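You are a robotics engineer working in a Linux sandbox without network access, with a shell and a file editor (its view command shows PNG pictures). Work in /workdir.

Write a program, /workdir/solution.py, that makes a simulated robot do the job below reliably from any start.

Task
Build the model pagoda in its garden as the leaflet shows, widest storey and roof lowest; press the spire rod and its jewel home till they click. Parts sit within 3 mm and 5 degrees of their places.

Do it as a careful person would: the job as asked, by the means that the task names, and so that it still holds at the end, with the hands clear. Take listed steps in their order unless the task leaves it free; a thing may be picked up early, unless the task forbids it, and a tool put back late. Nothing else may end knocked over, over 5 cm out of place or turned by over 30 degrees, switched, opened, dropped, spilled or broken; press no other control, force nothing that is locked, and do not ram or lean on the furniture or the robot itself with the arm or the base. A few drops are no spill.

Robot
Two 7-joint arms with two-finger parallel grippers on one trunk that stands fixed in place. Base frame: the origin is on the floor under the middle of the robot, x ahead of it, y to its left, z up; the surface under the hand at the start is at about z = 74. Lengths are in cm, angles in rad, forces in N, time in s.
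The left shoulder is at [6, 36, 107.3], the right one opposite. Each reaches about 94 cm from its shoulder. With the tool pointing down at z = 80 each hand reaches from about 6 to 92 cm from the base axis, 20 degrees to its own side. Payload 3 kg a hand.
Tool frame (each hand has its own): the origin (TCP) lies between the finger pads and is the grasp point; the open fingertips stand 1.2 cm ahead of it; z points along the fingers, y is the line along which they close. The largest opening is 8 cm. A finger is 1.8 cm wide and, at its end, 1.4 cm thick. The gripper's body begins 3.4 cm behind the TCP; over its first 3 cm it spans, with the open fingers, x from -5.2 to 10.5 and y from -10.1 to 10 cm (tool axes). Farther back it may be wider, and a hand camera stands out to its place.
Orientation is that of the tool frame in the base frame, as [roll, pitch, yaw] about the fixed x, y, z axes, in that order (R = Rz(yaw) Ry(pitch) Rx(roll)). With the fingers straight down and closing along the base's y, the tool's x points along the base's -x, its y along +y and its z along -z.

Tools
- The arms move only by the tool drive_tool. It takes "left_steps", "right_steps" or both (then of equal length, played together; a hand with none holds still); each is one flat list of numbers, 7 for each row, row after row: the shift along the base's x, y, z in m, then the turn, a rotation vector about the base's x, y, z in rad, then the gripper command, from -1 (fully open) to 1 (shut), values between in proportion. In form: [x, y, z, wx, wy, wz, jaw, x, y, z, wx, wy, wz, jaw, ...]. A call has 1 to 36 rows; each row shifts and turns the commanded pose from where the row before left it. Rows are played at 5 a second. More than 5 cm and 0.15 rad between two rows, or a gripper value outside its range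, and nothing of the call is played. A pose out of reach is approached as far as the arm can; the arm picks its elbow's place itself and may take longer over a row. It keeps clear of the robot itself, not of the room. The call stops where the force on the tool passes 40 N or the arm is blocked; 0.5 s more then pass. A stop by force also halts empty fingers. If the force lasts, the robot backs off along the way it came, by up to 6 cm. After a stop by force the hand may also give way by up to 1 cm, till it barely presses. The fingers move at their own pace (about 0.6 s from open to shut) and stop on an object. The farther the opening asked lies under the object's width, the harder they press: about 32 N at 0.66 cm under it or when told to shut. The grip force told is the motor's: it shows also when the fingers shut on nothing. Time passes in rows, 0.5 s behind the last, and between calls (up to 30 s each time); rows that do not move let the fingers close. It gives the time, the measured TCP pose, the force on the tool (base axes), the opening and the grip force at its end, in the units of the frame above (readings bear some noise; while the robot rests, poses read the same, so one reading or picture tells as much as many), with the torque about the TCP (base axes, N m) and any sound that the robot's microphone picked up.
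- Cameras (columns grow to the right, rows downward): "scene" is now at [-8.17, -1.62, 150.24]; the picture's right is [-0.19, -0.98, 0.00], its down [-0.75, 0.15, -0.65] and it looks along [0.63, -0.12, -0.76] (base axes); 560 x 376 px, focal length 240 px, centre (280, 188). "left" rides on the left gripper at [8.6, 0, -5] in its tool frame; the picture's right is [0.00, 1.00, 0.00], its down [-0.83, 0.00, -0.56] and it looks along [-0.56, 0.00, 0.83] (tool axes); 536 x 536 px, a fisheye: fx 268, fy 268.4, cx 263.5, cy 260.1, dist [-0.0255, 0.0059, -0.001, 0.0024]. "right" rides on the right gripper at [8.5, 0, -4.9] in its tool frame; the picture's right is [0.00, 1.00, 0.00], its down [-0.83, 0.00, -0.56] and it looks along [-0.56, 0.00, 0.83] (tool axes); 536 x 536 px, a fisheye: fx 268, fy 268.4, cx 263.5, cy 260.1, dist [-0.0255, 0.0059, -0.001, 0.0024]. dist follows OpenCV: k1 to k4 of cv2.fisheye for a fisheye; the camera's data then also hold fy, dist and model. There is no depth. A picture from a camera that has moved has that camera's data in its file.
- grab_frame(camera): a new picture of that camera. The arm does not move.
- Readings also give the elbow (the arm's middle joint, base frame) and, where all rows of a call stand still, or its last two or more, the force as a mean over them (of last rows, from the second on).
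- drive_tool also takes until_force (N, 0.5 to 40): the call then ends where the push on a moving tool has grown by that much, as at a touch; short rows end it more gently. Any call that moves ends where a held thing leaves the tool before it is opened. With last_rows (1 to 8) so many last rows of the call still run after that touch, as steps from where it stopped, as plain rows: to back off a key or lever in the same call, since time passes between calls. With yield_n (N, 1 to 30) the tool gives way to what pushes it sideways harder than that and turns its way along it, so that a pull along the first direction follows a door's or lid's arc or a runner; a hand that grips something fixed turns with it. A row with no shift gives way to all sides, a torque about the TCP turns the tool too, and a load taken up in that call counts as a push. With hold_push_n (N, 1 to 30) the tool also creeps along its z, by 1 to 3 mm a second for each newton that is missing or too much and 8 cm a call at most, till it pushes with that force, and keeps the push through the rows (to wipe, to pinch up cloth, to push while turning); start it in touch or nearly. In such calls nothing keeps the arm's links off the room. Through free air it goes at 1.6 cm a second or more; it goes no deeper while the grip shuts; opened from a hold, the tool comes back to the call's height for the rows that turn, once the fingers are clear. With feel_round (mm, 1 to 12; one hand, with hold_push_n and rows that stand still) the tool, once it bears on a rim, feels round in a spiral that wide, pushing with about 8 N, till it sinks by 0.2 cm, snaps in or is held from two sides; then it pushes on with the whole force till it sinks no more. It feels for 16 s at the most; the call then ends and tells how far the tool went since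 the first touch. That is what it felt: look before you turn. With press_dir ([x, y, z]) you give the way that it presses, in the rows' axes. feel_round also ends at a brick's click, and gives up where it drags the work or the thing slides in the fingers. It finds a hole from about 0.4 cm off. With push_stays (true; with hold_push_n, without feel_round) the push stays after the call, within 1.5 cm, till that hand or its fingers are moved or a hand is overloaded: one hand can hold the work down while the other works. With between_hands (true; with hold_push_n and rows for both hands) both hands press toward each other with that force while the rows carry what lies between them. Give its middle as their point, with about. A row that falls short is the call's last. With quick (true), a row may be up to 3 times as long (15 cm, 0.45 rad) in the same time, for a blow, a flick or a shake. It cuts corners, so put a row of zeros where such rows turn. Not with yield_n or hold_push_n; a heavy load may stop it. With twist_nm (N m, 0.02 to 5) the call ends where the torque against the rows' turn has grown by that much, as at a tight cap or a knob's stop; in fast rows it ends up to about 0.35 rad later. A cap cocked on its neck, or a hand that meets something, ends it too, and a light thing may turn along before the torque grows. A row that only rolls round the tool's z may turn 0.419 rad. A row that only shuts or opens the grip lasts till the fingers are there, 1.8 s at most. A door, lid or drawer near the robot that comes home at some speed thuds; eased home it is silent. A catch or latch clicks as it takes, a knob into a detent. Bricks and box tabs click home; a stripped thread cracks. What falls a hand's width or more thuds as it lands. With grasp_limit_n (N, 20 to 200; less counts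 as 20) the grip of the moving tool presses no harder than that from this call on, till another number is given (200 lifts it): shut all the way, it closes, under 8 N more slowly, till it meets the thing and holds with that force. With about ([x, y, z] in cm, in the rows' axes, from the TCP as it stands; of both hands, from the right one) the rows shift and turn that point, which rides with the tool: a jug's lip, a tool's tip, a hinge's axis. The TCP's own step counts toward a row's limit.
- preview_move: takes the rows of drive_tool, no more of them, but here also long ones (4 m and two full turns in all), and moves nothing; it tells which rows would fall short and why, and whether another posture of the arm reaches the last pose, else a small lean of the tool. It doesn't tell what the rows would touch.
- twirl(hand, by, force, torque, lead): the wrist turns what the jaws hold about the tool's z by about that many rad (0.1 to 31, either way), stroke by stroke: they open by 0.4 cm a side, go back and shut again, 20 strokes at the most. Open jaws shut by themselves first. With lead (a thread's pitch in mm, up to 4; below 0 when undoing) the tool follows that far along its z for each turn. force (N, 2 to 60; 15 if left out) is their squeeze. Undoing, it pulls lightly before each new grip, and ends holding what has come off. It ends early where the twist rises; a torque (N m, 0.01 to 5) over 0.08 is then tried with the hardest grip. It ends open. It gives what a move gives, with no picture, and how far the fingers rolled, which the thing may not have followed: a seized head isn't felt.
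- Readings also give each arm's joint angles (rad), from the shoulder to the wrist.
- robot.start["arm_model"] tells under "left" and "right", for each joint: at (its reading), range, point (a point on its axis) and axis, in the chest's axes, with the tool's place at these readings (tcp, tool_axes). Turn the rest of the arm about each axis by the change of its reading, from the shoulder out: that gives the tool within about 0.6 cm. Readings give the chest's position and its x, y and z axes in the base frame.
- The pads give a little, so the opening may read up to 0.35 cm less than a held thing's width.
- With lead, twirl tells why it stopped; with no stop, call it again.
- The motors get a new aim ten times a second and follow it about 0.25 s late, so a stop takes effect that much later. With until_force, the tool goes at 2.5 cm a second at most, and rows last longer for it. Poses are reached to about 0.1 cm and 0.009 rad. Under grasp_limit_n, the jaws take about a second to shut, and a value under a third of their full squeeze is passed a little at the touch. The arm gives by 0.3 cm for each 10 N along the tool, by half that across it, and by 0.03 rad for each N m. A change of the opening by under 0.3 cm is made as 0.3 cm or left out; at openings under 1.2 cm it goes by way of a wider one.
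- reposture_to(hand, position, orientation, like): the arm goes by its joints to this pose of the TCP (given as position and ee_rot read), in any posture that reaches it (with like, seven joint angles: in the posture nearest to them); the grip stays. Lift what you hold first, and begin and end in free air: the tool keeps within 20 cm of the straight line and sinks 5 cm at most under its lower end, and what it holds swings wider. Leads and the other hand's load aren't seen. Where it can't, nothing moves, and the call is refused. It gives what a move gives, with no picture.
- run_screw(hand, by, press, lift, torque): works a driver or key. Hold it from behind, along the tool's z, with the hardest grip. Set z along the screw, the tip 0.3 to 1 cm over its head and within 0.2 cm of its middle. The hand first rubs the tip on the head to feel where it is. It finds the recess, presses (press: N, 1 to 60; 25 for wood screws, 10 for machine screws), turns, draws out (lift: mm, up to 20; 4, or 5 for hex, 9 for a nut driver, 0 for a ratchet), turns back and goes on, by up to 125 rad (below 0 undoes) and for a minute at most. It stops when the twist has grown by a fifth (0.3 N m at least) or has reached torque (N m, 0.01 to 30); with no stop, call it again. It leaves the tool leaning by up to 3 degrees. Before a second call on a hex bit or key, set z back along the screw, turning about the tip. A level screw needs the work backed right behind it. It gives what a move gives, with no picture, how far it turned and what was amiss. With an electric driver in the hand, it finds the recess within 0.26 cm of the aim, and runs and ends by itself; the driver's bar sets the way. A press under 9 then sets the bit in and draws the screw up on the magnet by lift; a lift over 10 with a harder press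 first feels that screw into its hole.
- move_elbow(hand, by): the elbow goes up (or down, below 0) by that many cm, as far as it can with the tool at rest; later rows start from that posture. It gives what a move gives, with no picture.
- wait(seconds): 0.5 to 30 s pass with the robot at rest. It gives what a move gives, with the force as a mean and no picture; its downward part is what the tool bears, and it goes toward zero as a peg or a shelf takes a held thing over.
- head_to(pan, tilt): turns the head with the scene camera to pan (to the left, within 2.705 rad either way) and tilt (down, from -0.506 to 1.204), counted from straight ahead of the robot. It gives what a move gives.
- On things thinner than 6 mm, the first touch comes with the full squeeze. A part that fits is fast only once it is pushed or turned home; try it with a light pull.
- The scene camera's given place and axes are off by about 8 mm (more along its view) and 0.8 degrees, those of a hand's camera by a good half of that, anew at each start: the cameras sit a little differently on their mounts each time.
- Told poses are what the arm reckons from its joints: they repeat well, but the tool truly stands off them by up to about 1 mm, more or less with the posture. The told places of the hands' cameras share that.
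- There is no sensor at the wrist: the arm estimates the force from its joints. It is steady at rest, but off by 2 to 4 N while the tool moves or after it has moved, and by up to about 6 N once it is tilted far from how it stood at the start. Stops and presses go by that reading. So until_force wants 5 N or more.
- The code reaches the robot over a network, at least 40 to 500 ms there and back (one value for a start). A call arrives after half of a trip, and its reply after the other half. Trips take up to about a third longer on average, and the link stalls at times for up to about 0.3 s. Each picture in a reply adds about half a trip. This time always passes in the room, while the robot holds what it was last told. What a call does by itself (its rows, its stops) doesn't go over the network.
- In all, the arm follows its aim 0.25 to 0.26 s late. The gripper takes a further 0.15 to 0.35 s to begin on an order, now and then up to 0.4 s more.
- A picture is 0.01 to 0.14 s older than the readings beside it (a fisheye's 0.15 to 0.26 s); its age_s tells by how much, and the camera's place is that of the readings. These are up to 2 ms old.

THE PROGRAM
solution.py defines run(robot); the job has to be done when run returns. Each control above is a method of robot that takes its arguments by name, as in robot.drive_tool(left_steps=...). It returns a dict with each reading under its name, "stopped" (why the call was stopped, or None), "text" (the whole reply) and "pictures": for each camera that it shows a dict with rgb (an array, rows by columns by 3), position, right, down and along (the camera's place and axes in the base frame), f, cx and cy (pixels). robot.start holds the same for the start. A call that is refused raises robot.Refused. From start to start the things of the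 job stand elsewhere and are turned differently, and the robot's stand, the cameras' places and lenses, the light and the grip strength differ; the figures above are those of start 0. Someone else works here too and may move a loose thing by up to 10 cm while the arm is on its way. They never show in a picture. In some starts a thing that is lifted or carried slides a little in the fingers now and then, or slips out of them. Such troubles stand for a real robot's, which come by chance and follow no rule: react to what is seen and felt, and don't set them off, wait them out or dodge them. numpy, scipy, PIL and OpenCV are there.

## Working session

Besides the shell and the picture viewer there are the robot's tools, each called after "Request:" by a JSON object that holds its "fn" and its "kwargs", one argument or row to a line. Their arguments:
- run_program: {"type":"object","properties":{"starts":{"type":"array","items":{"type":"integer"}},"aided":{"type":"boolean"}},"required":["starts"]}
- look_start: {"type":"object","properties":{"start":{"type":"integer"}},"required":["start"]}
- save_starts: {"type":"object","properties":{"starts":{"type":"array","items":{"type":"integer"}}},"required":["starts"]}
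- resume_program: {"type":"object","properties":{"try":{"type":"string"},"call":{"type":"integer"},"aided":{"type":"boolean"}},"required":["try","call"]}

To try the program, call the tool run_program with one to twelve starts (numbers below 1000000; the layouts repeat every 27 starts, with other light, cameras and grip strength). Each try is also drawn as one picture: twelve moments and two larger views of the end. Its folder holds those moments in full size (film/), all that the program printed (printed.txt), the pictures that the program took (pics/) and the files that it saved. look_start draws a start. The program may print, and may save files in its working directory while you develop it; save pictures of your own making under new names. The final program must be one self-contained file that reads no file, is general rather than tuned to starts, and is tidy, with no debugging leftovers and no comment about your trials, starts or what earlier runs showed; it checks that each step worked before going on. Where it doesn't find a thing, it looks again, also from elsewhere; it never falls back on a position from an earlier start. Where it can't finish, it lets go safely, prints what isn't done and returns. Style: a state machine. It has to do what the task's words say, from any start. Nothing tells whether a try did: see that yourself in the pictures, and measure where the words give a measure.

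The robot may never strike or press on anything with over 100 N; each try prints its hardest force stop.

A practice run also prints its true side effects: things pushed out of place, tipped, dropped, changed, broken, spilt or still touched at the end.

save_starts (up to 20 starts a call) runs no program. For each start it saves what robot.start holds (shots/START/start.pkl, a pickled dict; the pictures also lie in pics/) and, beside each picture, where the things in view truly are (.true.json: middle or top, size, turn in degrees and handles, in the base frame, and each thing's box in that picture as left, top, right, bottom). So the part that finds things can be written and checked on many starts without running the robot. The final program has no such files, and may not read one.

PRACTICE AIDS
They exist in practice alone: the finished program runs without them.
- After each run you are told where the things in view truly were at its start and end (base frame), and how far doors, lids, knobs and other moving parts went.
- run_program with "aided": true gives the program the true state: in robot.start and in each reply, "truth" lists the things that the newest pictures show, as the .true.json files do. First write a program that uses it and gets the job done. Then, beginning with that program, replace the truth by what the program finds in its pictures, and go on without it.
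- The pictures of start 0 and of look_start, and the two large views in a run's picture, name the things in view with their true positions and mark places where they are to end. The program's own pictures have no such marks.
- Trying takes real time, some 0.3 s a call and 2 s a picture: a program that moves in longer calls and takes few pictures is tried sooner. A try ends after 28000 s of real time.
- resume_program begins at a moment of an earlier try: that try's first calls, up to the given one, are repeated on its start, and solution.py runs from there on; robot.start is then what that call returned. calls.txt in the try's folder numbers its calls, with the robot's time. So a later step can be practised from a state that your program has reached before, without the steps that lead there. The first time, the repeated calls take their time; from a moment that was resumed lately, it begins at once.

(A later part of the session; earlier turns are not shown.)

```bash
cd /workdir; ls; wc -l src/*; cat build.sh; cat src/1_geometry* src/2_shapes*
```

```text
__pycache__
brief.py
build.sh
cal0.pkl
cal1.pkl
dbg.py
dev.py
devhooks.py
devrun.py
explore1.py
f1.py
f2.py
f3.py
f4.py
f5.py
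f6.py
f7.py
fitdev.py
garden27.pkl
js.py
k1.py
kin.py
pics
rec.py
replay.py
runs
shots
sol.py
solution.py
src
start0
stats.py
truth27.pkl
v
vlib.py
  128 src/1_geometry.py
  316 src/2_shapes.py
  304 src/3_vision.py
  265 src/4_arms.py
  275 src/5_scene.py
  229 src/6_plans.py
   85 src/7_fitting.py
  345 src/8_states.py
 1947 total
#!/bin/bash
cd /workdir; cat src/[0-9]_*.py > sol.py
"""Builds the model pagoda in its garden with two arms and their hand cameras.

Lengths are in cm, angles in rad. A pose is a 4x4 matrix in the base frame.
"""
from dataclasses import dataclass, replace
from functools import cached_property, lru_cache
from itertools import islice, product

import cv2
import numpy as np
from scipy.spatial import ConvexHull
from scipy.spatial.transform import Rotation

TABLE = 74.0
WORK_AREA = ((20.0, -82.0), (99.0, 52.0))
DEGREE = np.pi / 180
QUARTER = np.pi / 2


# ---------------------------------------------------------------- geometry

def frame(shift=(0, 0, 0), turn=(0, 0, 0)):
    """The pose with this origin and this rotation vector."""
    pose = np.eye(4)
    pose[:3, :3] = cv2.Rodrigues(np.array(turn, float))[0]
    pose[:3, 3] = shift
    return pose


def yawed(angle):
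    return frame(turn=(0, 0, angle))


def pitched(angle):
    return frame(turn=(0, angle, 0))


def lifted(height):
    return frame((0, 0, height))


def inverse(pose):
    return np.linalg.inv(pose)


def placed(pose, points):
    return np.asarray(points, float) @ pose[:3, :3].T + pose[:3, 3]


def length(vectors):
    return np.sqrt(np.einsum("...i,...i", vectors, vectors))


def unit(vectors):
    return vectors / np.maximum(length(vectors), 1e-9)[..., None]


def turn_between(start, end):
    """The rotation vector, in base axes, that turns one pose into the other."""
    return Rotation.from_matrix(end[:3, :3] @ start[:3, :3].T).as_rotvec()


def turn_onto(start, end):
    """The rotation vector that lays one unit vector onto another."""
    axis = np.cross(start, end)
    return unit(axis) * np.arctan2(length(axis), np.dot(start, end))


def turned_about(point, turn):
    return frame(point, turn) @ frame(-np.asarray(point))


def wrapped(angle, period=2 * np.pi):
    return (angle + period / 2) % period - period / 2


def lean(pose):
    """How far the pose's z is from straight up."""
    return np.arccos(np.clip(pose[2, 2], -1, 1))


def levelled(pose):
    return turned_about(pose[:3, 3], turn_onto(pose[:3, 2], np.eye(3)[2])) @ pose


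def yaw_of(pose):
    return np.arctan2(pose[1, 0] - pose[0, 1], pose[0, 0] + pose[1, 1])


def pointing(position, yaw=0.0, tilt=0.0):
    """A tool pose: fingers down, then tilted away from the camera's side, then turned."""
    return frame(position, (0, 0, yaw)) @ pitched(np.pi - tilt)


def swing_and_yaw(tool):
    swing = turn_onto(np.array([0, 0, -1.0]), tool[:3, 2])
    level = frame(turn=-swing) @ tool
    return swing, np.arctan2(-level[0, 1], level[1, 1])


def shares(distance, angle, stride):
    """Progress after each row of a move, gentler at both ends."""
    count = int(np.ceil(max(distance / stride, angle / 0.12))) + 1
    steps = np.ones(count)
    steps[[0, -1]] = 0.5
    return np.cumsum(steps) / steps.sum()


def straight(start, end, stride):
    """Poses along the direct way between two poses."""
    shift, turn = end[:3, 3] - start[:3, 3], turn_between(start, end)
    return [frame(start[:3, 3] + s * shift, s * turn) @ frame(-start[:3, 3]) @ start
            for s in shares(length(shift), length(turn), stride)]


def sweep(start, end, spin, stride):
    """Poses between two tool poses, turning the way round that is nearest to spin."""
    (swing, yaw), (end_swing, end_yaw) = swing_and_yaw(start), swing_and_yaw(end)
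    spin += wrapped(end_yaw - yaw - spin)
    shift, tip = end[:3, 3] - start[:3, 3], end_swing - swing
    return [frame(start[:3, 3] + s * shift, swing + s * tip) @ pointing((0, 0, 0), yaw + s * spin)
            for s in shares(length(shift), abs(spin) + length(tip), stride)]


def box_corners(low, high):
    return np.array(list(product(*zip(low, high))), float)


# ---------------------------------------------------------------- shapes of the parts

PLAIN, RED, GOLD, WOOD, GREEN, SLATE, STONE, BROWN, UNSEEN = range(9)


def square(half, z, deep=None, x=0.0, y=0.0):
    """Corners of a level rectangle that spans half each way in x, and deep in y."""
    return np.array([[1, 1, 0], [-1, 1, 0], [-1, -1, 0], [1, -1, 0]]) * (half, deep or half, 0) + (x, y, z)


def circle(radius, z, count=16):
    angles = np.arange(count) * 2 * np.pi / count
    return np.c_[radius * np.cos(angles), radius * np.sin(angles), np.full(count, z)]


class Shape:
    """Coloured convex solids, with sample points along the edges that show in pictures."""

    def __init__(self, spacing=0.3):
        self.spacing = spacing
        self.planes, self.colours, self.corners = [], [], []
        self.edges, self.flanks = [], []

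    def solid(self, colour, *loops):
        self.corners.append(np.vstack(loops))
        self.planes.append(np.unique(ConvexHull(self.corners[-1]).equations.round(5), axis=0))
        self.colours.append(colour)

    def edge(self, start, end, facing=(0, 0, 0)):
        """A sharp edge; with facing, one that counts only when seen from that side."""
        start, run = np.array(start, float), np.subtract(end, start)
        count = max(1, int(length(run) / self.spacing) - 1)
        self.edges += [(start + run * (i + 1) / (count + 1), unit(run), facing) for i in range(count)]

    def loop(self, corners):
        for start, end in zip(corners, np.roll(corners, -1, 0)):
            self.edge(start, end)

    def block(self, colour, lower, upper, foot=True):
        self.solid(colour, lower, upper)
        for corners in [upper] + [lower] * foot:
            self.loop(corners)
        if upper[0, 2] - lower[0, 2] > 0.45:
            for start, end in zip(lower, upper):
                self.edge(start, end)

    def peg(self, colour, half, top, chamfer):
        self.solid(colour, square(half - chamfer, 0), square(half, chamfer), square(half, top))
        self.loop(square(half - chamfer / 2, chamfer / 2))
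        for start, end in zip(square(half, chamfer), square(half, top)):
            self.edge(start, end)

    def rim(self, radius, z):
        points = circle(radius, z, max(10, int(22 * radius)))
        self.edges += [(point, (-point[1] / radius, point[0] / radius, 0), (0, 0, 0)) for point in points]

    def turned(self, colour, *profile):
        """A convex solid of revolution through these (radius, height) pairs."""
        self.solid(colour, *[circle(*point) for point in profile])
        for (r0, z0), (r1, z1) in zip(profile, profile[1:]):
            count = max(1, round(np.hypot(r1 - r0, z1 - z0) / 0.22))
            self.flanks += [(r0 + (r1 - r0) * s, z0 + (z1 - z0) * s, (r1 - r0) / (z1 - z0))
                            for s in (np.arange(count) + 0.5) / count]

    def finish(self):
        most = max(map(len, self.planes))
        self.planes = np.array([np.resize(planes, (most, 4)) for planes in self.planes], np.float32)
        self.colours = np.array(self.colours)
        self.edges = np.array(self.edges, float).reshape(-1, 3, 3)
        self.flanks = np.array(self.flanks).reshape(-1, 3)
        self.corners = np.vstack(self.corners)
        self.low, self.high = self.corners.min(0), self.corners.max(0)
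        self.middle = (self.low + self.high) / 2
        self.radius = length(self.corners - self.middle).max()
        return self

    def cast(self, origins, directions, shrink=0.0):
        """How far each ray goes to the shape (inf if it misses), and the colour it meets."""
        normals = self.planes[..., :3].reshape(-1, 3).T
        layout = (-1, *self.planes.shape[:2])
        out = (np.float32(origins) @ normals).reshape(layout) + self.planes[..., 3] + np.float32(shrink)
        rate = (np.float32(directions) @ normals).reshape(layout) + np.float32(1e-9)
        crossing = -out / rate
        enter = np.where(rate < 0, crossing, 0).max(2)
        enter[enter >= np.where(rate > 0, crossing, np.inf).min(2)] = np.inf
        return enter.min(1), self.colours[enter.argmin(1)]

    def outline(self, eye):
        """Edge points and their tangents, with the contours of round solids as seen from eye."""
        points, tangents, facing = self.edges.transpose(1, 0, 2)
        shown = ((eye - points) * facing).sum(1) >= 0
        points, tangents = [points[shown]], [tangents[shown]]
        radius, z, slope = self.flanks.T
        cosine = (radius + slope * (eye[2] - z)) / np.hypot(*eye[:2])
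        radius, z, slope, cosine = (values[abs(cosine) < 0.97] for values in (radius, z, slope, cosine))
        for side in (1, -1):
            angle = np.arctan2(eye[1], eye[0]) + side * np.arccos(cosine)
            points.append(np.c_[radius * np.cos(angle), radius * np.sin(angle), z])
            tangents.append(unit(np.c_[slope * np.cos(angle), slope * np.sin(angle), np.ones_like(z)]))
        return np.vstack(points), np.vstack(tangents)

    @cached_property
    def skin(self):
        """Points all over the surface, for keeping clear of it."""
        step = np.clip(self.radius / 16, 0.35, 1.2)
        points = [self.corners]
        for axis, side in product(range(3), (1, -1)):
            spans = [np.linspace(a + 0.02, b - 0.02, int((b - a) / step) + 2) for a, b in zip(self.low, self.high)]
            spans[axis] = [-30.0 * side]
            origins = np.array(list(product(*spans)))
            direction = np.eye(3)[axis] * side
            depth = self.cast(origins, np.tile(direction, (len(origins), 1)))[0]
            points.append(origins[depth < 99] + depth[depth < 99, None] * direction)
        points = np.vstack(points)
        return points[np.unique((points / step).round(), axis=0, return_index=True)[1]]


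LAWN = 1.58
STAIR_SEAT = (-2.816, 0.0, 0.6)
LANTERN_SEATS = [(-5.2, 4.5, LAWN - 0.89), (-5.2, -4.5, LAWN - 0.89)]
TREE_SEAT = (4.5, 8.4, LAWN - 0.87)
PAGODA_SEAT = (2.6, 0.0, 2.55)
STOREY_HEIGHT, PLUG_LENGTH, ROOF_DECK, CAP_TOP = 2.18, 0.72, 1.78, 4.06
ROD_LENGTH, ROD_DEPTH, DOME_HEIGHT, JEWEL_DEPTH = 6.8, 1.17, 1.21, 0.97


def garden_shape():
    shape = Shape(0.7)
    x, deck = PAGODA_SEAT[0], PAGODA_SEAT[2]
    shape.block(BROWN, square(7.91, 0.28, 10.915), square(7.91, LAWN + 0.02, 10.915))
    shape.solid(GREEN, square(7.45, 1.0, 10.445), square(7.45, LAWN + 0.025, 10.445))
    shape.loop(square(7.45, LAWN + 0.02, 10.445))
    shape.block(STONE, square(3.986, LAWN + 0.02, x=x), square(3.986, deck, x=x))
    shape.block(WOOD, square(2.467, deck, x=x), square(2.467, 3.345, x=x))
    shape.block(WOOD, square(2.467, 3.345, x=x), square(2.33, 3.587, x=x), foot=False)
    shape.solid(STONE, *[square(1.75, z, 1.5, -5.7) for z in (1.0, LAWN + 0.028)])
    shape.spacing = 0.3
    sockets = [(0.72, 0.72, seat) for seat in LANTERN_SEATS] + [(0.52, 0.52, TREE_SEAT), (1.123, 1.546, STAIR_SEAT)]
    for half, deep, (x, y, _) in sockets:
        shape.solid(UNSEEN, *[square(half, z, deep, x, y) for z in (1.0, LAWN + 0.028)])
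        shape.loop(square(half, LAWN + 0.02, deep, x, y))
    return shape.finish()


def leaflet_shape():
    shape = Shape(1.2)

    def sheet(left, right, low, high, front):
        return placed(pitched(0.6), [(-front, y, z) for y, z in [(left, low), (right, low), (right, high), (left, high)]])

    for colour, bounds, front in [(PLAIN, (20.85, -20.85, 1.0, 30.5), 0), (GREEN, (-10.55, -19.45, 2.3, 9.0), 0.01),
                                  (SLATE, (-12.75, -17.35, 4.4, 8.9), 0.02)]:
        shape.solid(colour, sheet(*bounds, front), sheet(*bounds, -0.8))
        shape.loop(sheet(*bounds, front))
        shape.spacing = 0.5
    for bounds in (10.05, 0, 1.8, 28.7), (20.15, -10.05, 10.5, 19.6):
        shape.loop(sheet(*bounds, 0))
    return shape.finish()


def rack_shape():
    shape = Shape(0.7)
    shape.block(WOOD, square(13.25, 0, 2.6), square(13.25, 1.5, 2.6))
    return shape.finish()


def storey_shape(half):
    shape = Shape()
    for k in range(4):
        shape.solid(RED, *[placed(yawed(k * QUARTER), square(0.2, z, half, half - 0.2)) for z in (0, STOREY_HEIGHT)])
    for size, z in product((half, half - 0.39), (0, STOREY_HEIGHT)):
        shape.loop(square(size, z))
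    for corner in square(half, 0):
        shape.edge(corner, corner + (0, 0, STOREY_HEIGHT))
    return shape.finish()


def roof_shape(half, plug, capped):
    shape = Shape(0.4)
    shape.peg(WOOD, plug, PLUG_LENGTH, 0.14)
    shape.solid(SLATE, square(half - 0.03, 0.8), square(half - 0.03, 0.92), square(half - 1.2, 1.1))
    along = np.linspace(-0.92, 0.92, 18)
    for k, (z, rise, side) in product(range(4), [(0.78, 0.05, 1), (0.93, 0.2, -1)]):
        eave = placed(yawed(k * QUARTER), np.c_[np.full(18, half), along * half, z + rise * along ** 2])
        for start, end in zip(eave, eave[1:]):
            shape.edge(start, end, side * yawed(k * QUARTER)[:3, 0])
    if capped:
        shape.solid(SLATE, square(half - 1.2, 1.1), square(1.1, 2.7))
        shape.spacing = 0.25
        shape.block(GOLD, square(1.106, 2.71), square(1.106, CAP_TOP))
        shape.loop(square(0.32, CAP_TOP))
    else:
        boss = plug - 0.24
        shape.solid(SLATE, square(half - 1.2, 1.1), square(boss + 0.6, ROOF_DECK))
        shape.block(WOOD, square(boss, ROOF_DECK), square(boss, 2.65))
        shape.block(WOOD, square(boss, 2.65), square(boss - 0.1, 2.9), foot=False)
    return shape.finish()


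def lantern_shape():
    shape = Shape(0.25)
    shape.peg(STONE, 0.69, 0.89, 0.1)
    shape.block(STONE, square(1.0, 0.89), square(1.0, 1.19))
    shape.solid(STONE, square(1.0, 1.19), square(0.5, 1.45))
    shape.block(STONE, square(0.5, 1.45), square(0.5, 2.5), foot=False)
    shape.block(STONE, square(0.8, 2.5), square(0.8, 3.78))
    shape.block(STONE, square(1.15, 3.78), square(1.15, 4.0))
    shape.block(STONE, square(1.15, 4.0), square(0.17, 4.74), foot=False)
    for k in range(4):
        shape.loop(placed(yawed(k * QUARTER) @ frame((0.8, 0, 3.17), (0, QUARTER, 0)), square(0.37, 0, 0.41)))
    return shape.finish()


def stair_shape():
    shape = Shape(0.25)
    steps = [(-1.1, 1.3), (-0.37, 1.63), (0.35, 1.96)]
    for front, top in steps:
        shape.solid(STONE, *[square((1.1 - front) / 2, z, 1.49, (1.1 + front) / 2) for z in (0, top)])
    profile = [(-1.1, 0), steps[0], (-0.37, 1.3), steps[1], (0.35, 1.63), steps[2], (1.1, 1.96), (1.1, 0)]
    for x, z in profile:
        shape.edge((x, -1.49, z), (x, 1.49, z))
    for y in (-1.49, 1.49):
        shape.loop(np.array([(x, y, z) for x, z in profile]))
    return shape.finish()


def tree_shape():
    shape = Shape(0.17)
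    shape.peg(BROWN, 0.5, 0.87, 0.1)
    shape.turned(BROWN, (0.48, 1.3), (0.44, 3.05))
    for colour, foot, head in [(BROWN, (0.82, 0.87), (0.48, 1.3)), (GREEN, (1.68, 3.05), (0.96, 4.67)),
                               (GREEN, (1.38, 4.67), (0.8, 6.18)), (GREEN, (0.985, 6.18), (0.08, 8.31))]:
        shape.turned(colour, foot, head)
        shape.rim(*foot)
    return shape.finish()


def gold_shape(profile, rims):
    shape = Shape()
    shape.turned(GOLD, *profile)
    for rim in rims:
        shape.rim(*rim)
    return shape.finish()


@dataclass(eq=False)
class Kind:
    """A kind of thing, the ways it can rest, and where fingers may take it."""
    name: str
    shape: Shape
    colour: int
    fold: int                # how many turns about its axis look alike; 0 if it is round
    widths: tuple = ()       # width between the pads, closing along its y and, if it differs, along its x
    floors: tuple = ()       # the height on it down to which the fingers reach, likewise
    shifts: tuple = (0,)     # how far off its axis the pads may lie
    tips: tuple = (0,)       # angles of its axis from upright at which it can rest
    count: int = 1

    def rest(self, tip, x, y, yaw, ground=TABLE):
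        """Its pose when it rests with its middle over this spot."""
        turn = yawed(yaw) @ pitched(tip)
        middle = placed(turn, self.shape.middle)
        return frame((x - middle[0], y - middle[1], ground - placed(turn, self.shape.corners)[:, 2].min())) @ turn

    @property
    def sides(self):
        """From how many sides it can be gripped."""
        return 4 if self.fold and self is not TREE else 24


SIZES = ("widest", "wide", "middling", "narrow", "narrowest")
HALVES = (2.9, 2.65, 2.4, 2.15, 1.9)
GARDEN = Kind("garden", garden_shape(), GREEN, 1)
RACK = Kind("rack", rack_shape(), WOOD, 2)
LEAFLET = Kind("leaflet", leaflet_shape(), GREEN, 1)
STOREYS = [Kind(size + " storey", storey_shape(half), RED, 4, (2 * half,), (0.55,), (0, half - 0.9))
           for size, half in zip(SIZES, HALVES)]
ROOFS = [Kind(size + " roof", roof_shape(half + 2.82, half - 0.435, False), SLATE, 4, (2 * half - 1.37,), (1.92,))
         for size, half in zip(SIZES, HALVES[:4])]
ROOFS.append(Kind("narrowest roof", roof_shape(4.72, 1.465, True), SLATE, 4, (2.2,), (2.85,)))
TREE = Kind("tree", tree_shape(), GREEN, 4, (2.7,), (3.92,), (0, 0.3), (0, 1.88))
LANTERN = Kind("lantern", lantern_shape(), STONE, 4, (2.3,), (3.05,), (0, 0.3, 0.6), (0, 1.52), count=2)
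STAIR = Kind("stair", stair_shape(), STONE, 1, (3.0, 2.2), (1.12, 0.25), (0, 0.25, 0.6))
ROD = Kind("rod", gold_shape([(0.28, 0), (0.28, ROD_LENGTH)], [(0.24, 0), (0.24, ROD_LENGTH)]),
           GOLD, 0, (0.58,), (3.0,), (0, 1.0), (0, QUARTER))
DOME = Kind("dome", gold_shape([(1.04, 0), (1.04, 0.3), (0.97, 0.65), (0.72, 0.97), (0.45, DOME_HEIGHT)],
                               [(1.04, 0), (0.32, 0), (0.32, DOME_HEIGHT)]), GOLD, 0, (2.08,), (0.13,))
RINGS = Kind("ring stack", gold_shape([(0.84, 0), (0.84, 3.4)], [(0.84, 0), (0.84, 3.4), (0.33, 0), (0.33, 3.4)]),
             GOLD, 0, (1.7,), (1.1,), (0, 0.5, 0.8), (0, QUARTER))
JEWEL = Kind("jewel", gold_shape([(0.62, 0), (0.78, 0.3), (0.78, 1.2), (0.44, 1.75), (0.04, 2.25)],
                                 [(0.62, 0), (0.3, 0)]), GOLD, 0, (1.56,), (0.14,), (0, 0.55, 0.8), (0, QUARTER))
PARTS = [*ROOFS, *STOREYS, TREE, LANTERN, STAIR, ROD, DOME, RINGS, JEWEL]


@dataclass(eq=False)
class Body:
    """One thing in the room."""
    kind: Kind
    pose: np.ndarray
    quality: float = 0.0
    held: bool = False
    built: bool = False

    @property
    def shape(self):
        return self.kind.shape

    @property
    def middle(self):
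        return placed(self.pose, self.shape.middle)

    def spheres(self):
        points = placed(self.pose, self.shape.skin)
        return np.c_[points, np.zeros(len(points))]
```

```bash
cd /workdir; cat src/3_vision* 
```

```text
# ---------------------------------------------------------------- pictures

# log(R/G) and log(B/G) of each colour, against the table's
TINTS = [(PLAIN, 0, 0), (SLATE, -0.07, 0.12), (WOOD, 0.15, -0.28), (BROWN, 0.28, -0.2), (RED, 0.55, -0.12),
         (RED, 1.0, -0.25), (GREEN, -0.24, -0.32), (GREEN, -0.42, -0.3), (GOLD, 0.2, -0.7), (GOLD, 0.3, -1.2)]


def tint_table():
    tints = np.array(TINTS)
    steps = (np.arange(256) - 128) / 64
    grid = np.stack(np.meshgrid(steps, steps, indexing="ij"), -1)
    return tints[length(grid[:, :, None] - tints[:, 1:]).argmin(2), 0].astype(np.uint8)


def likeness_table():
    """How much a pixel's colour (column) speaks for a surface's colour (row)."""
    table = np.full((9, 9), -0.4, np.float32)
    table[:, PLAIN], table[:, STONE], table[:, UNSEEN] = -1, -0.7, 0
    for one, other, likeness in [(STONE, SLATE, 0), (WOOD, BROWN, 0.5), (WOOD, GOLD, 0.2), (GOLD, BROWN, 0.1),
                                 (RED, BROWN, 0.3)]:
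        table[one, other] = table[other, one] = likeness
    np.fill_diagonal(table, 1)
    table[UNSEEN] = 0
    return table


TINT_TABLE, LIKENESS = tint_table(), likeness_table()


class Lens:
    """A fisheye's mapping between directions and pixels."""

    def __init__(self, picture):
        self.focal = np.array([picture["f"], picture["fy"]])
        self.centre = np.array([picture["cx"], picture["cy"]])
        self.series = np.r_[np.ravel(picture["dist"])[::-1], 1]
        self.size = np.array(picture["rgb"].shape[1::-1])
        flat = (np.stack(np.meshgrid(*map(np.arange, self.size)), -1) - self.centre) / self.focal
        bent = angle = length(flat)
        for _ in range(5):
            angle = bent / np.polyval(self.series, angle ** 2)
        self.rays = np.dstack([unit(flat) * np.sin(angle)[..., None], np.cos(angle)]).astype(np.float32)
        self.lit = bent < 1.06
        self.lit[[0, -1]] = self.lit[:, [0, -1]] = False

    def project(self, local):
        angle = np.arctan2(length(local[..., :2]), local[..., 2])
        bent = angle * np.polyval(self.series, np.minimum(angle, 1.5) ** 2)
        return self.centre + self.focal * unit(local[..., :2]) * bent[..., None]


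def blocked(eye, points, bodies):
    """Which of the points one of the bodies hides from this eye."""
    reach, sight = length(points - eye), unit(points - eye)
    hidden = np.zeros(len(points), bool)
    for body in bodies:
        middle = body.middle - eye
        nearest = np.clip(sight @ middle, 0, reach)
        near = ~hidden & (length(sight * nearest[:, None] - middle) < body.shape.radius)
        if near.any():
            origin = (eye - body.pose[:3, 3]) @ body.pose[:3, :3]
            hidden[near] = body.shape.cast(origin, sight[near] @ body.pose[:3, :3], 0.03)[0] < reach[near]
    return hidden


class View:
    """One picture of a hand camera, and where that camera stood."""

    def __init__(self, picture, arm, hands):
        self.arm, self.lens, self.hands = arm, arm.lens, hands
        axes = np.transpose([picture[axis] for axis in ("right", "down", "along")])
        self.told = frame(picture["position"], Rotation.from_matrix(axes).as_rotvec())
        self.drift = np.zeros(6)
        self.pose = self.told @ arm.mount
        self.image = cv2.GaussianBlur(np.ascontiguousarray(picture["rgb"]), (0, 0), 0.6)

    @property
    def eye(self):
        return self.pose[:3, 3]

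    def smoothed(self):
        return cv2.GaussianBlur(self.image.astype(np.float32), (0, 0), 0.8) + 4

    @cached_property
    def labels(self):
        """Each pixel's colour class."""
        smooth = self.smoothed()
        rays = self.lens.rays[::6, ::6].reshape(-1, 3) @ self.pose[:3, :3].T
        spots = self.eye + rays * ((self.eye[2] - TABLE) / np.maximum(-rays[:, 2], 1e-3))[:, None]
        colours = smooth[::6, ::6].reshape(-1, 3)
        table = in_work_area(spots) & self.lens.lit[::6, ::6].ravel() & (colours.max(1) < 252)
        colours = colours[table] if table.sum() > 200 else colours
        tints = np.log(colours[:, ::2] / colours[:, 1:2])
        pale = (abs(tints) < 0.25).all(1) & (colours[:, 1] >= np.percentile(colours[:, 1], 40))
        white = np.median(tints[pale], 0) if pale.any() else 0
        tint = np.log(smooth[..., ::2] / smooth[..., 1:2]) - white
        index = np.clip(tint * 64 + 128.5, 0, 255).astype(np.uint8)
        labels = TINT_TABLE[index[..., 0], index[..., 1]]
        light = np.where(labels == GREEN, np.percentile(colours[:, 1], 80), smooth[..., 1])
        around = cv2.morphologyEx(light[::4, ::4], cv2.MORPH_CLOSE, np.ones((19, 19)))
        dark = light < 0.86 * cv2.resize(around, light.shape[::-1])
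        labels[(labels == PLAIN) & dark] = STONE
        labels[smooth.min(2) > 215] = PLAIN
        labels[~self.lens.lit] = UNSEEN
        return labels

    @cached_property
    def ridges(self):
        """For each of eight directions, how clearly each pixel lies on an edge across it."""
        smooth = self.smoothed()
        slopes = np.stack([cv2.Sobel(smooth, -1, *order) / 8 for order in ((1, 0), (0, 1))], -1)
        slopes = np.take_along_axis(slopes, length(slopes).argmax(2)[..., None, None], 2)[:, :, 0]
        slopes *= 255 / (length(slopes) + 0.025 * smooth[..., 1] + 1)[..., None]
        return np.array([np.uint8(abs(slopes @ np.float32(way[:2]))) for way in circle(1, 0)[:8]])

    def project(self, points):
        return self.lens.project((points - self.eye) @ self.pose[:3, :3])

    def index(self, pixels):
        """Rows and columns of these pixels, kept within the picture."""
        pixels = np.clip(pixels + 0.5, 0, self.lens.size - 1).astype(int)
        return pixels[..., 1], pixels[..., 0]

    def hidden(self, points, bodies):
        """Which of the points lie behind one of the bodies or a hand, or out of the picture."""
        return ~self.lens.lit[self.index(self.project(points))] | blocked(self.eye, points, [*self.hands, *bodies])

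    def outline(self, body, others):
        """The body's visible edge points, their pixels, and the edges' normals in the picture."""
        points, tangents = body.shape.outline(placed(inverse(body.pose), self.eye))
        points = placed(body.pose, points)
        pixels = self.project(points)
        along = self.project(points + 0.01 * tangents @ body.pose[:3, :3].T) - pixels
        shown = length(along) * length(points - self.eye) > 0.003 * self.lens.focal[0]
        shown &= ~self.hidden(points, [body] + [other for other in others if other is not body])
        return points[shown], pixels[shown], unit(along[shown])[:, ::-1] * (-1, 1)

    def render(self, body, step):
        """The pixels, every step, that the body covers; its surface points and colours there."""
        pixels = self.project(placed(body.pose, body.shape.skin[::3]))
        low = np.clip(pixels.min(0) - 6, 0, self.lens.size).astype(int) // step * step
        high = np.clip(pixels.max(0) + 7, 0, self.lens.size).astype(int)
        pixels = np.mgrid[low[0]:high[0]:step, low[1]:high[1]:step].reshape(2, -1).T
        rays = self.lens.rays[pixels[:, 1], pixels[:, 0]] @ self.pose[:3, :3].T
        depth, colours = body.shape.cast(placed(inverse(body.pose), self.eye), rays @ body.pose[:3, :3])
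        hit = np.isfinite(depth)
        return pixels[hit], self.eye + rays[hit] * depth[hit, None], colours[hit]

    def face(self, body, others):
        """Some hundred pixels of the body's visible surface, their colours, and their spacing."""
        size = body.shape.radius * self.lens.focal[0] / length(body.middle - self.eye)
        step = max(1, int(size / 11))
        pixels, points, colours = self.render(body, step)
        shown = ~self.hidden(points, [other for other in others if other is not body])
        return pixels[shown], colours[shown], step

    def probe(self, pixels, normals, reach):
        """The offset of the likeliest edge along each normal, and its contrast."""
        steps = np.arange(-reach - 1, reach + 1.01, 0.25)
        line = pixels[:, None] + steps[:, None] * normals[:, None]
        beside = normals[:, None, ::-1] * (-1, 1)
        profile = sum(cv2.remap(self.image, np.float32(line + k * beside), None, cv2.INTER_CUBIC).astype(np.float32)
                      for k in (-1, 0, 1)) / 3
        slope = cv2.blur(length(profile[:, 4:] - profile[:, :-4]), (3, 1))
        before, here, after, steps = slope[:, :-2], slope[:, 1:-1], slope[:, 2:], steps[3:-3]
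        merit = np.sqrt(here) * ((here >= before) & (here > after) & (here > 2.5)) * np.exp(-1.4 * (steps / reach) ** 2)
        best = np.arange(len(pixels)), merit.argmax(1)
        bend = np.minimum(before[best] - 2 * here[best] + after[best], -1e-6)
        offset = steps[best[1]] + np.clip((before[best] - after[best]) / bend, -1, 1) / 8
        return offset, here[best] * (merit[best] > 0)


def in_work_area(points):
    return ((points[..., :2] > WORK_AREA[0]) & (points[..., :2] < WORK_AREA[1])).all(-1)


# ---------------------------------------------------------------- finding and measuring

@dataclass
class Freedom:
    """Bodies that may move as one, by about these amounts along and about a pose's axes."""
    bodies: list
    anchor: np.ndarray
    sigma: tuple


def resting(body, slack=1.0):
    return Freedom([body], frame(body.middle), (slack, slack, 0.03, 0.006, 0.006, 0.3))


def fit(freedoms, views, others, reaches, calibrate=None):
    """Moves the bodies until their edges lie on those in the pictures.

    Every view but the first may drift a little. With calibrate, an arm, its camera mount is fitted too.
    """
    starts = {body: body.pose for freedom in freedoms for body in freedom.bodies}
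    others = list(dict.fromkeys([*others, *starts]))
    sigma = [freedom.sigma for freedom in freedoms] + [(0.05,) * 3 + (0.0015,) * 3] * len(views)
    sigma = np.array(sigma + [(1, 1, 1, 0.02, 0.02, 0.02) if calibrate else (1e-6,) * 6])
    sigma[len(freedoms)] *= 1 if calibrate else 1e-3
    state = np.zeros_like(sigma)
    if calibrate:
        state[len(freedoms):-1] = [view.drift for view in views]
    mount = calibrate.mount if calibrate else None

    def apply():
        for body, start in starts.items():
            body.pose = start
        for freedom, twist in zip(freedoms, state):
            move = freedom.anchor @ frame(twist[:3], twist[3:]) @ inverse(freedom.anchor)
            for body in freedom.bodies:
                body.pose = move @ body.pose
        if calibrate:
            calibrate.mount = mount @ frame(state[-1, :3], state[-1, 3:])
        for view, twist in zip(views, state[len(freedoms):]):
            view.pose = view.told @ view.arm.mount @ frame(twist[:3], twist[3:])

    def levers(points, slopes, origin, axes):
        return np.c_[slopes @ axes, np.cross(points - origin, slopes) @ axes]

    apply()
    for reach in reaches:
        rows, offsets, contrasts = [], [], []
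        for body, (v, view) in product(starts, enumerate(views)):
            points, pixels, normals = view.outline(body, others)
            if not len(points):
                continue
            nudged = view.project(points[:, None] + 0.01 * np.eye(3)) - pixels[:, None]
            slopes = np.einsum("nij,nj->ni", nudged, normals) / 0.01
            row = np.zeros((len(points), *state.shape))
            for f, freedom in enumerate(freedoms):
                if body in freedom.bodies:
                    row[:, f] = levers(points, slopes, placed(freedom.anchor, state[f, :3]), freedom.anchor[:3, :3])
            row[:, -1] = row[:, len(freedoms) + v] = -levers(points, slopes, view.eye, view.pose[:3, :3])
            rows.append(row.reshape(len(points), -1) * sigma.ravel())
            for collected, values in zip((offsets, contrasts), view.probe(pixels, normals, reach)):
                collected.append(values)
        if not rows:
            return
        rows, offsets, contrasts = np.vstack(rows), np.concatenate(offsets), np.concatenate(contrasts)
        change = np.zeros(state.size)
        for _ in range(6):
            miss = (offsets - rows @ change) / (0.25 * reach)
            weighted = rows.T * (4 * np.minimum(contrasts / 14, 1) / (1 + miss ** 2) ** 2)
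            change = np.linalg.solve(weighted @ rows + np.eye(state.size), weighted @ offsets - (state / sigma).ravel())
        state += change.reshape(state.shape) * sigma
        apply()


def agreement(body, views, others):
    """From 0 to 1, how well the pictures bear out the body's edges and colours; None if they hardly show it."""
    support, likeness = [], []
    for view in views:
        _, pixels, normals = view.outline(body, others)
        if len(pixels) >= 8:
            offset, contrast = view.probe(pixels, normals, 2)
            support.append(np.minimum(contrast / 9, 1) * np.exp(-(offset / 0.8) ** 2))
            pixels, colours, _ = view.face(body, others)
            likeness.append(LIKENESS[colours, view.labels[view.index(pixels)]])
    if not support:
        return None
    likeness = np.concatenate(likeness + [[0]]).mean()
    return np.concatenate(support).mean() * np.clip((1 + likeness) / 1.4, 0, 1)


def search(kind, poses, shifts, views, others):
    """For each pose, the shift at which the kind best matches the pictures; the best matches first."""
    matches = []
    for pose in poses:
        body = Body(kind, pose)
        score = np.zeros(len(shifts))
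        for view in views:
            strides = np.array([1, view.lens.size[0]])
            slide = (view.project(body.middle + shifts) - view.project(body.middle)).round().astype(int) @ strides
            pixels, colours, _ = view.face(body, others)
            thin = slice(None, None, 1 + len(pixels) // 150)
            if len(pixels):
                seen = view.labels.take(slide[:, None] + pixels[thin] @ strides, mode="clip")
                score += 0.5 * LIKENESS.take(seen + len(LIKENESS) * colours[thin]).mean(1)
            _, pixels, normals = view.outline(body, others)
            thin = slice(None, None, 1 + len(pixels) // 100)
            if len(pixels):
                ways = (np.arctan2(normals[:, 1], normals[:, 0]) * 8 / np.pi).round().astype(int) % 8
                places = ways * view.labels.size + pixels.round().astype(int) @ strides
                score += view.ridges.take(slide[:, None] + places[thin], mode="clip").mean(1) / 255
        body.pose, body.quality = frame(shifts[score.argmax()]) @ pose, score.max()
        matches.append(body)
    return sorted(matches, key=lambda match: -match.quality)


def best_fit(matches, views, others, freedom=resting):
    """Fits each of the matches; gives the one that the pictures bear out best."""
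    for body in matches:
        fit([freedom(body)], views, others, (4, 3, 2, 1.5))
        body.quality = agreement(body, views, others) or 0
    return max(matches, key=lambda match: match.quality, default=None)


def grid(axes, reach, step):
    """Shifts within reach along two axes."""
    steps = np.arange(-round(reach / step), round(reach / step) + 1) * step
    return np.array(list(product(steps, steps))) @ axes
```

```bash
cd /workdir; cat src/4_arms* 
```

```text
# ---------------------------------------------------------------- arms

OPEN = 8.0
CAMERA = np.array([8.6, 0.0, -5.5])
PALM_BOXES = [((-2.5, -10.1, -6.5), (2.5, 10.1, -3.4)), ((-3.3, -10.1, -11.0), (3.3, 10.1, -6.5)),
              ((-5.2, -1.8, -8.5), (-2.5, 1.8, -4.4))]
CAMERA_BOXES = [((7.0, -1.8, -9.0), (10.7, 1.8, -4.4)), ((2.5, -1.6, -12.0), (9.0, 1.6, -6.5))]
LINK_RADIUS = 6.5
ARM_MARGIN = 2.2


def finger_boxes(opening):
    inner = opening / 2
    boxes = [((-0.9, inner, -1.1), (0.9, inner + 1.4, 1.2)),
             ((-1.0, inner + 0.3, -3.4), (1.0, inner + 2.7, -1.1))]
    return boxes + [((a[0], -b[1], a[2]), (b[0], -a[1], b[2])) for a, b in boxes]


def hand_boxes(opening):
    return finger_boxes(opening) + PALM_BOXES + CAMERA_BOXES


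@lru_cache(maxsize=32)
def hand_kind(opening, with_camera):
    """A hand as a thing that hides others from a camera."""
    shape = Shape()
    boxes = finger_boxes(opening) + PALM_BOXES + [((-6, -6, -27), (6, 6, -11))] + CAMERA_BOXES * with_camera
    for box in boxes:
        shape.solid(UNSEEN, box_corners(*box))
    return Kind("hand", shape.finish(), UNSEEN, 1)


def box_gap(tools, boxes, spheres, ground=TABLE):
    """For each tool pose, the room between its boxes and the table or the nearest sphere."""
    corners = np.vstack([box_corners(*box) for box in boxes])
    gaps = (tools[:, 2, :3] @ corners.T).min(1) + tools[:, 2, 3] - ground
    low, high = np.array(boxes, np.float32).transpose(1, 0, 2)
    for i, tool in enumerate(tools):
        local = (spheres[:, :3] - tool[:3, 3]) @ tool[:3, :3]
        outside = np.maximum(low.min(0) - local, local - high.max(0)).max(1)
        near = outside < spheres[:, 3] + 3
        if near.any():
            local = local[near, None].astype(np.float32)
            beyond = np.maximum(low - local, local - high)
            room = (length(np.maximum(beyond, 0)) + np.minimum(beyond.max(2), 0)).min(1)
            gaps[i] = min(gaps[i], (room - spheres[near, 3]).min())
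    return gaps


class Arm:
    """One arm: its kinematics, its latest readings and what it holds."""

    def __init__(self, side, start):
        model = start["arm_model"][side]
        chest = frame(start["chest position"])
        chest[:3, :3] = np.transpose(start["chest axes"])
        self.side = side
        self.sign = 1 if side == "left" else -1
        self.zero = np.array(model["at"])
        self.limits = np.array(model["range"]).T
        self.points = placed(chest, model["point"])
        self.axes = unit(np.array(model["axis"]) @ chest[:3, :3].T)
        self.tool = chest @ frame(model["tcp"], Rotation.from_matrix(np.transpose(model["tool_axes"])).as_rotvec())
        self.park = pointing((42, 46 * self.sign, TABLE + 28))
        self.lens = Lens(start["pictures"][side])
        self.mount = np.eye(4)
        self.asked = OPEN
        self.load = None
        self.grip = None
        self.width = 0
        self.shunned = []
        self.read(start)
        self.aim = self.pose

    def read(self, reply):
        turn = Rotation.from_euler("xyz", reply[self.side + "_ee_rot"]).as_rotvec()
        self.pose = frame(reply[self.side + "_position"], turn)
        self.joints = np.array(reply[self.side + "_joint angles"])
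        self.opening = reply[self.side + "_opening"]
        self.force = np.array(reply[self.side + "_force"])
        if self.load:
            self.load.pose = self.pose @ self.grip

    @property
    def holding(self):
        return self.opening > 0.6 * self.width

    def forward(self, joints):
        """Tool poses, joint axes and joint points for rows of joint angles."""
        moved = np.tile(np.eye(4), (len(joints), 1, 1))
        axes, points = [], []
        for axis, point, angle in zip(self.axes, self.points, (joints - self.zero).T):
            axes.append(moved[:, :3, :3] @ axis)
            points.append(moved[:, :3, :3] @ point + moved[:, :3, 3])
            cross, angle = np.cross(np.eye(3), axis), angle[:, None, None]
            turn = np.eye(3) + np.sin(angle) * cross + (1 - np.cos(angle)) * (cross @ cross)
            moved[:, :3, :3] = moved[:, :3, :3] @ turn
            moved[:, :3, 3] = points[-1] - moved[:, :3, :3] @ point
        return moved @ self.tool, np.stack(axes, 1), np.stack(points, 1)

    def solve(self, tools):
        """Joint angles for tool poses, and how much each strains the arm: inf if out of reach."""
        offset = tools[:, :2, 3] - 15 * tools[:, :2, 2] - self.points[0, :2]
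        bearing = np.arctan2(offset[:, 1], offset[:, 0])
        joints = np.tile([0, 0.4, 0, 1.8, 0, 1.0, 0], (len(tools), 1))
        joints[:, 0] = bearing
        joints[:, 6] = bearing - np.arctan2(-tools[:, 0, 1], tools[:, 1, 1])
        for step in range(26):
            poses, axes, points = self.forward(joints)
            twist = np.cross(poses[:, :3, :3], tools[:, :3, :3], axis=1).sum(2) / 2
            error = np.c_[(tools[:, :3, 3] - poses[:, :3, 3]) / 30, twist]
            slope = np.concatenate([np.cross(axes, poses[:, None, :3, 3] - points) / 30, axes], 2)
            settle = -joints * [0, 0, 0.4, 0, 0.1, 0, 0] * (step < 14)
            wanted = error - np.einsum("nij,ni->nj", slope, settle)
            pull = np.linalg.solve(slope.transpose(0, 2, 1) @ slope + (0.004 if step < 14 else 0.0005) * np.eye(6), wanted[..., None])
            change = (slope @ pull)[..., 0] + settle
            joints += change / np.maximum(1, abs(change).max(1) / 0.5)[:, None]
            joints[:, :6] = joints[:, :6].clip(*self.limits[:, :6])
        middle = self.limits[:, 6].mean()
        joints[:, 6] = middle + wrapped(joints[:, 6] - middle)
        low, high = np.array([[-2.5, -1.0, -1.0, 0.55, -2.2, -0.4, self.limits[0, 6] + 0.1],
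                              [2.5, 1.9, 1.0, 2.92, 2.2, 2.6, self.limits[1, 6] - 0.1]])
        spare = np.minimum(joints - low, high - joints)
        reached = (length(error) < 0.004) & (spare.min(1) > 0)
        return joints, np.where(reached, (np.maximum(0.4 - spare, 0) ** 2).sum(1) * 6, np.inf)

    def spin_to(self, joints):
        """How far the tool turns about itself on the joints' direct way to these angles."""
        poses = self.forward(np.linspace(self.joints, joints, 12))[0]
        yaws = np.unwrap([swing_and_yaw(pose)[1] for pose in poses])
        return yaws[-1] - yaws[0]

    def links(self, joints):
        """Middles of the spheres that cover wrist and forearm."""
        poses, _, points = self.forward(joints)
        wrist = [poses[:, :3, 3] - back * poses[:, :3, 2] for back in (15, 21)]
        forearm = [points[:, 5] + s * (points[:, 3] - points[:, 5]) for s in (0, 0.2, 0.4, 0.6, 0.8)]
        return np.stack(wrist + forearm, 1)

    def link_gap(self, joints, spheres):
        links = self.links(joints)
        gaps = links[..., 2].min(1) - TABLE
        tall = spheres[spheres[:, 2] + spheres[:, 3] > links[..., 2].min() - LINK_RADIUS - 3][::3]
        if len(tall):
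            gaps = np.minimum(gaps, [(length(row[:, None] - tall[:, :3]) - tall[:, 3]).min() for row in links])
        return gaps - LINK_RADIUS

    def blind(self, own):
        """The hand as it hides things from its own camera or from the other one."""
        return Body(hand_kind(round(self.opening, 1), not own), self.pose)

    def spheres(self):
        """This arm as an obstacle for the other one."""
        grids = [np.array(list(product(*[np.linspace(a, b, int((b - a) / 1.7) + 2) for a, b in zip(*box)])))
                 for box in hand_boxes(self.opening)]
        hand = placed(self.pose, np.vstack(grids))
        links = np.repeat(self.links(self.joints[None])[0], 3, axis=0)
        return np.vstack([np.c_[hand, np.full(len(hand), ARM_MARGIN)],
                          np.c_[links, np.full(len(links), LINK_RADIUS + ARM_MARGIN)]])


def rows_for(start, poses, opening):
    rows = []
    for last, pose in zip([start] + poses, poses):
        rows += [*(pose[:3, 3] - last[:3, 3]) / 100, *turn_between(last, pose), 1 - opening / 4]
    return [float(number) for number in rows]


class Rig:
    """Moves the arms and takes their pictures."""

    def __init__(self, robot):
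        self.robot = robot
        self.arms = [Arm(side, robot.start) for side in ("right", "left")]
        self.clicked = False

    def other(self, arm):
        return self.arms[arm is self.arms[0]]

    def read(self, reply):
        """Takes in a reply's readings; tells whether its move went through."""
        for arm in self.arms:
            arm.read(reply)
        self.clicked |= any(word in str(reply.get("heard")) for word in ("snap", "click"))
        return not reply["stopped"] and not any("out of reach" in key for key in reply)

    def drive(self, arm, poses, **guard):
        """Leads the tool through these poses; tells whether it got to the last."""
        rows, goal = rows_for(arm.aim, poses + poses[-1:], arm.asked), poses[-1]
        calls = (self.robot.drive_tool(**{arm.side + "_steps": rows[first:first + 36 * 7]}, **guard)
                 for first in range(0, len(rows), 36 * 7))
        arrived = all(map(self.read, calls))
        miss = arm.pose[:3, 3] - goal[:3, 3]
        arm.aim = arm.pose
        if arrived and length(miss) < 1.5:
            # The commanded pose lasts from call to call, so only a share of a small miss is made up for.
            arm.aim = frame(goal[:3, 3] + 0.35 * miss, 0.35 * turn_between(goal, arm.pose)) @ frame(-goal[:3, 3]) @ goal
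        return arrived and length(miss) < 1.5

    def creep(self, arm, goal, stride=0.45, force=8):
        """A slow straight move that ends at a touch."""
        return self.drive(arm, straight(arm.aim, goal, stride), until_force=force)

    def steer(self, arm, goal):
        """Moves to a pose near by as exactly as the arm can."""
        for nudge in range(3 * self.creep(arm, goal, 0.4)):
            if length(arm.pose[:2, 3] - goal[:2, 3]) > 0.02 or length(turn_between(arm.pose, goal)) > 0.004:
                self.drive(arm, [goal])

    def set_jaws(self, arm, opening):
        arm.asked = min(opening, OPEN)
        self.drive(arm, [arm.aim] * 3)

    def look(self, arm):
        picture = self.robot.grab_frame(camera=arm.side)["pictures"][arm.side]
        return View(picture, arm, [each.blind(each is arm) for each in self.arms])

    def route(self, arm, goal, spheres):
        """The lowest clear way to a pose, as legs up, across and down; None if there is none."""
        joints, strain = arm.solve(goal[None])
        if np.isinf(strain[0]):
            return None
        spin = arm.spin_to(joints[0])
        boxes = hand_boxes(arm.opening) + finger_boxes(max(arm.asked, arm.opening))
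        loaded, lowest, stride = boxes, TABLE + 11.5, 4.5
        if arm.load:
            corners = placed(arm.grip, arm.load.shape.corners)
            loaded = boxes + [(corners.min(0), corners.max(0))]
            lowest, stride = TABLE + 5 + length(arm.grip[:3, 3]), 3.5
        for height in np.arange(lowest, TABLE + 42, 2.0):
            start, end = [lifted(max(height - pose[2, 3], 0)) @ pose for pose in (arm.pose, goal)]
            legs = [straight(arm.pose, start, 3), sweep(start, end, spin, stride), straight(end, goal, 3)]
            across = np.array([start] + sweep(start, end, spin, 1.5))
            if box_gap(across, loaded, spheres).min() < 1.5:
                continue
            if box_gap(np.array(legs[0] + legs[2]), boxes, spheres).min() < 0.3:
                return None
            if arm.link_gap(arm.solve(across[::2])[0], spheres).min() > 1:
                return [leg for leg in legs if len(leg) > 1]
        return None

    def allowed(self, arm, legs):
        """Asks the robot whether it can follow these legs."""
        poses = [pose for leg in legs for pose in leg[::-1][::4][::-1]]
        if not poses:
            return True
        reply = self.robot.preview_move(**{arm.side + "_steps": rows_for(arm.pose, poses, arm.asked)})
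        return not any("fall short" in key for key in reply)

    def travel(self, arm, goal, spheres):
        """Goes to a pose through free air; tells whether it got there."""
        legs = self.route(arm, goal, np.vstack([spheres, self.other(arm).spheres()]))
        if legs is None or not self.allowed(arm, legs):
            return False
        poses = [pose for leg in legs for pose in leg + leg[-1:]]
        return not poses or self.drive(arm, poses)


def vantage(target, yaw, rise, distance, tilt):
    """The tool pose whose camera looks at a point along this yaw, from this far and this steeply."""
    tool = pointing((0, 0, 0), yaw, tilt)
    eye = target + distance * np.array([-np.cos(rise) * np.cos(yaw), -np.cos(rise) * np.sin(yaw), np.sin(rise)])
    return frame(eye - tool[:3, :3] @ CAMERA) @ tool
```

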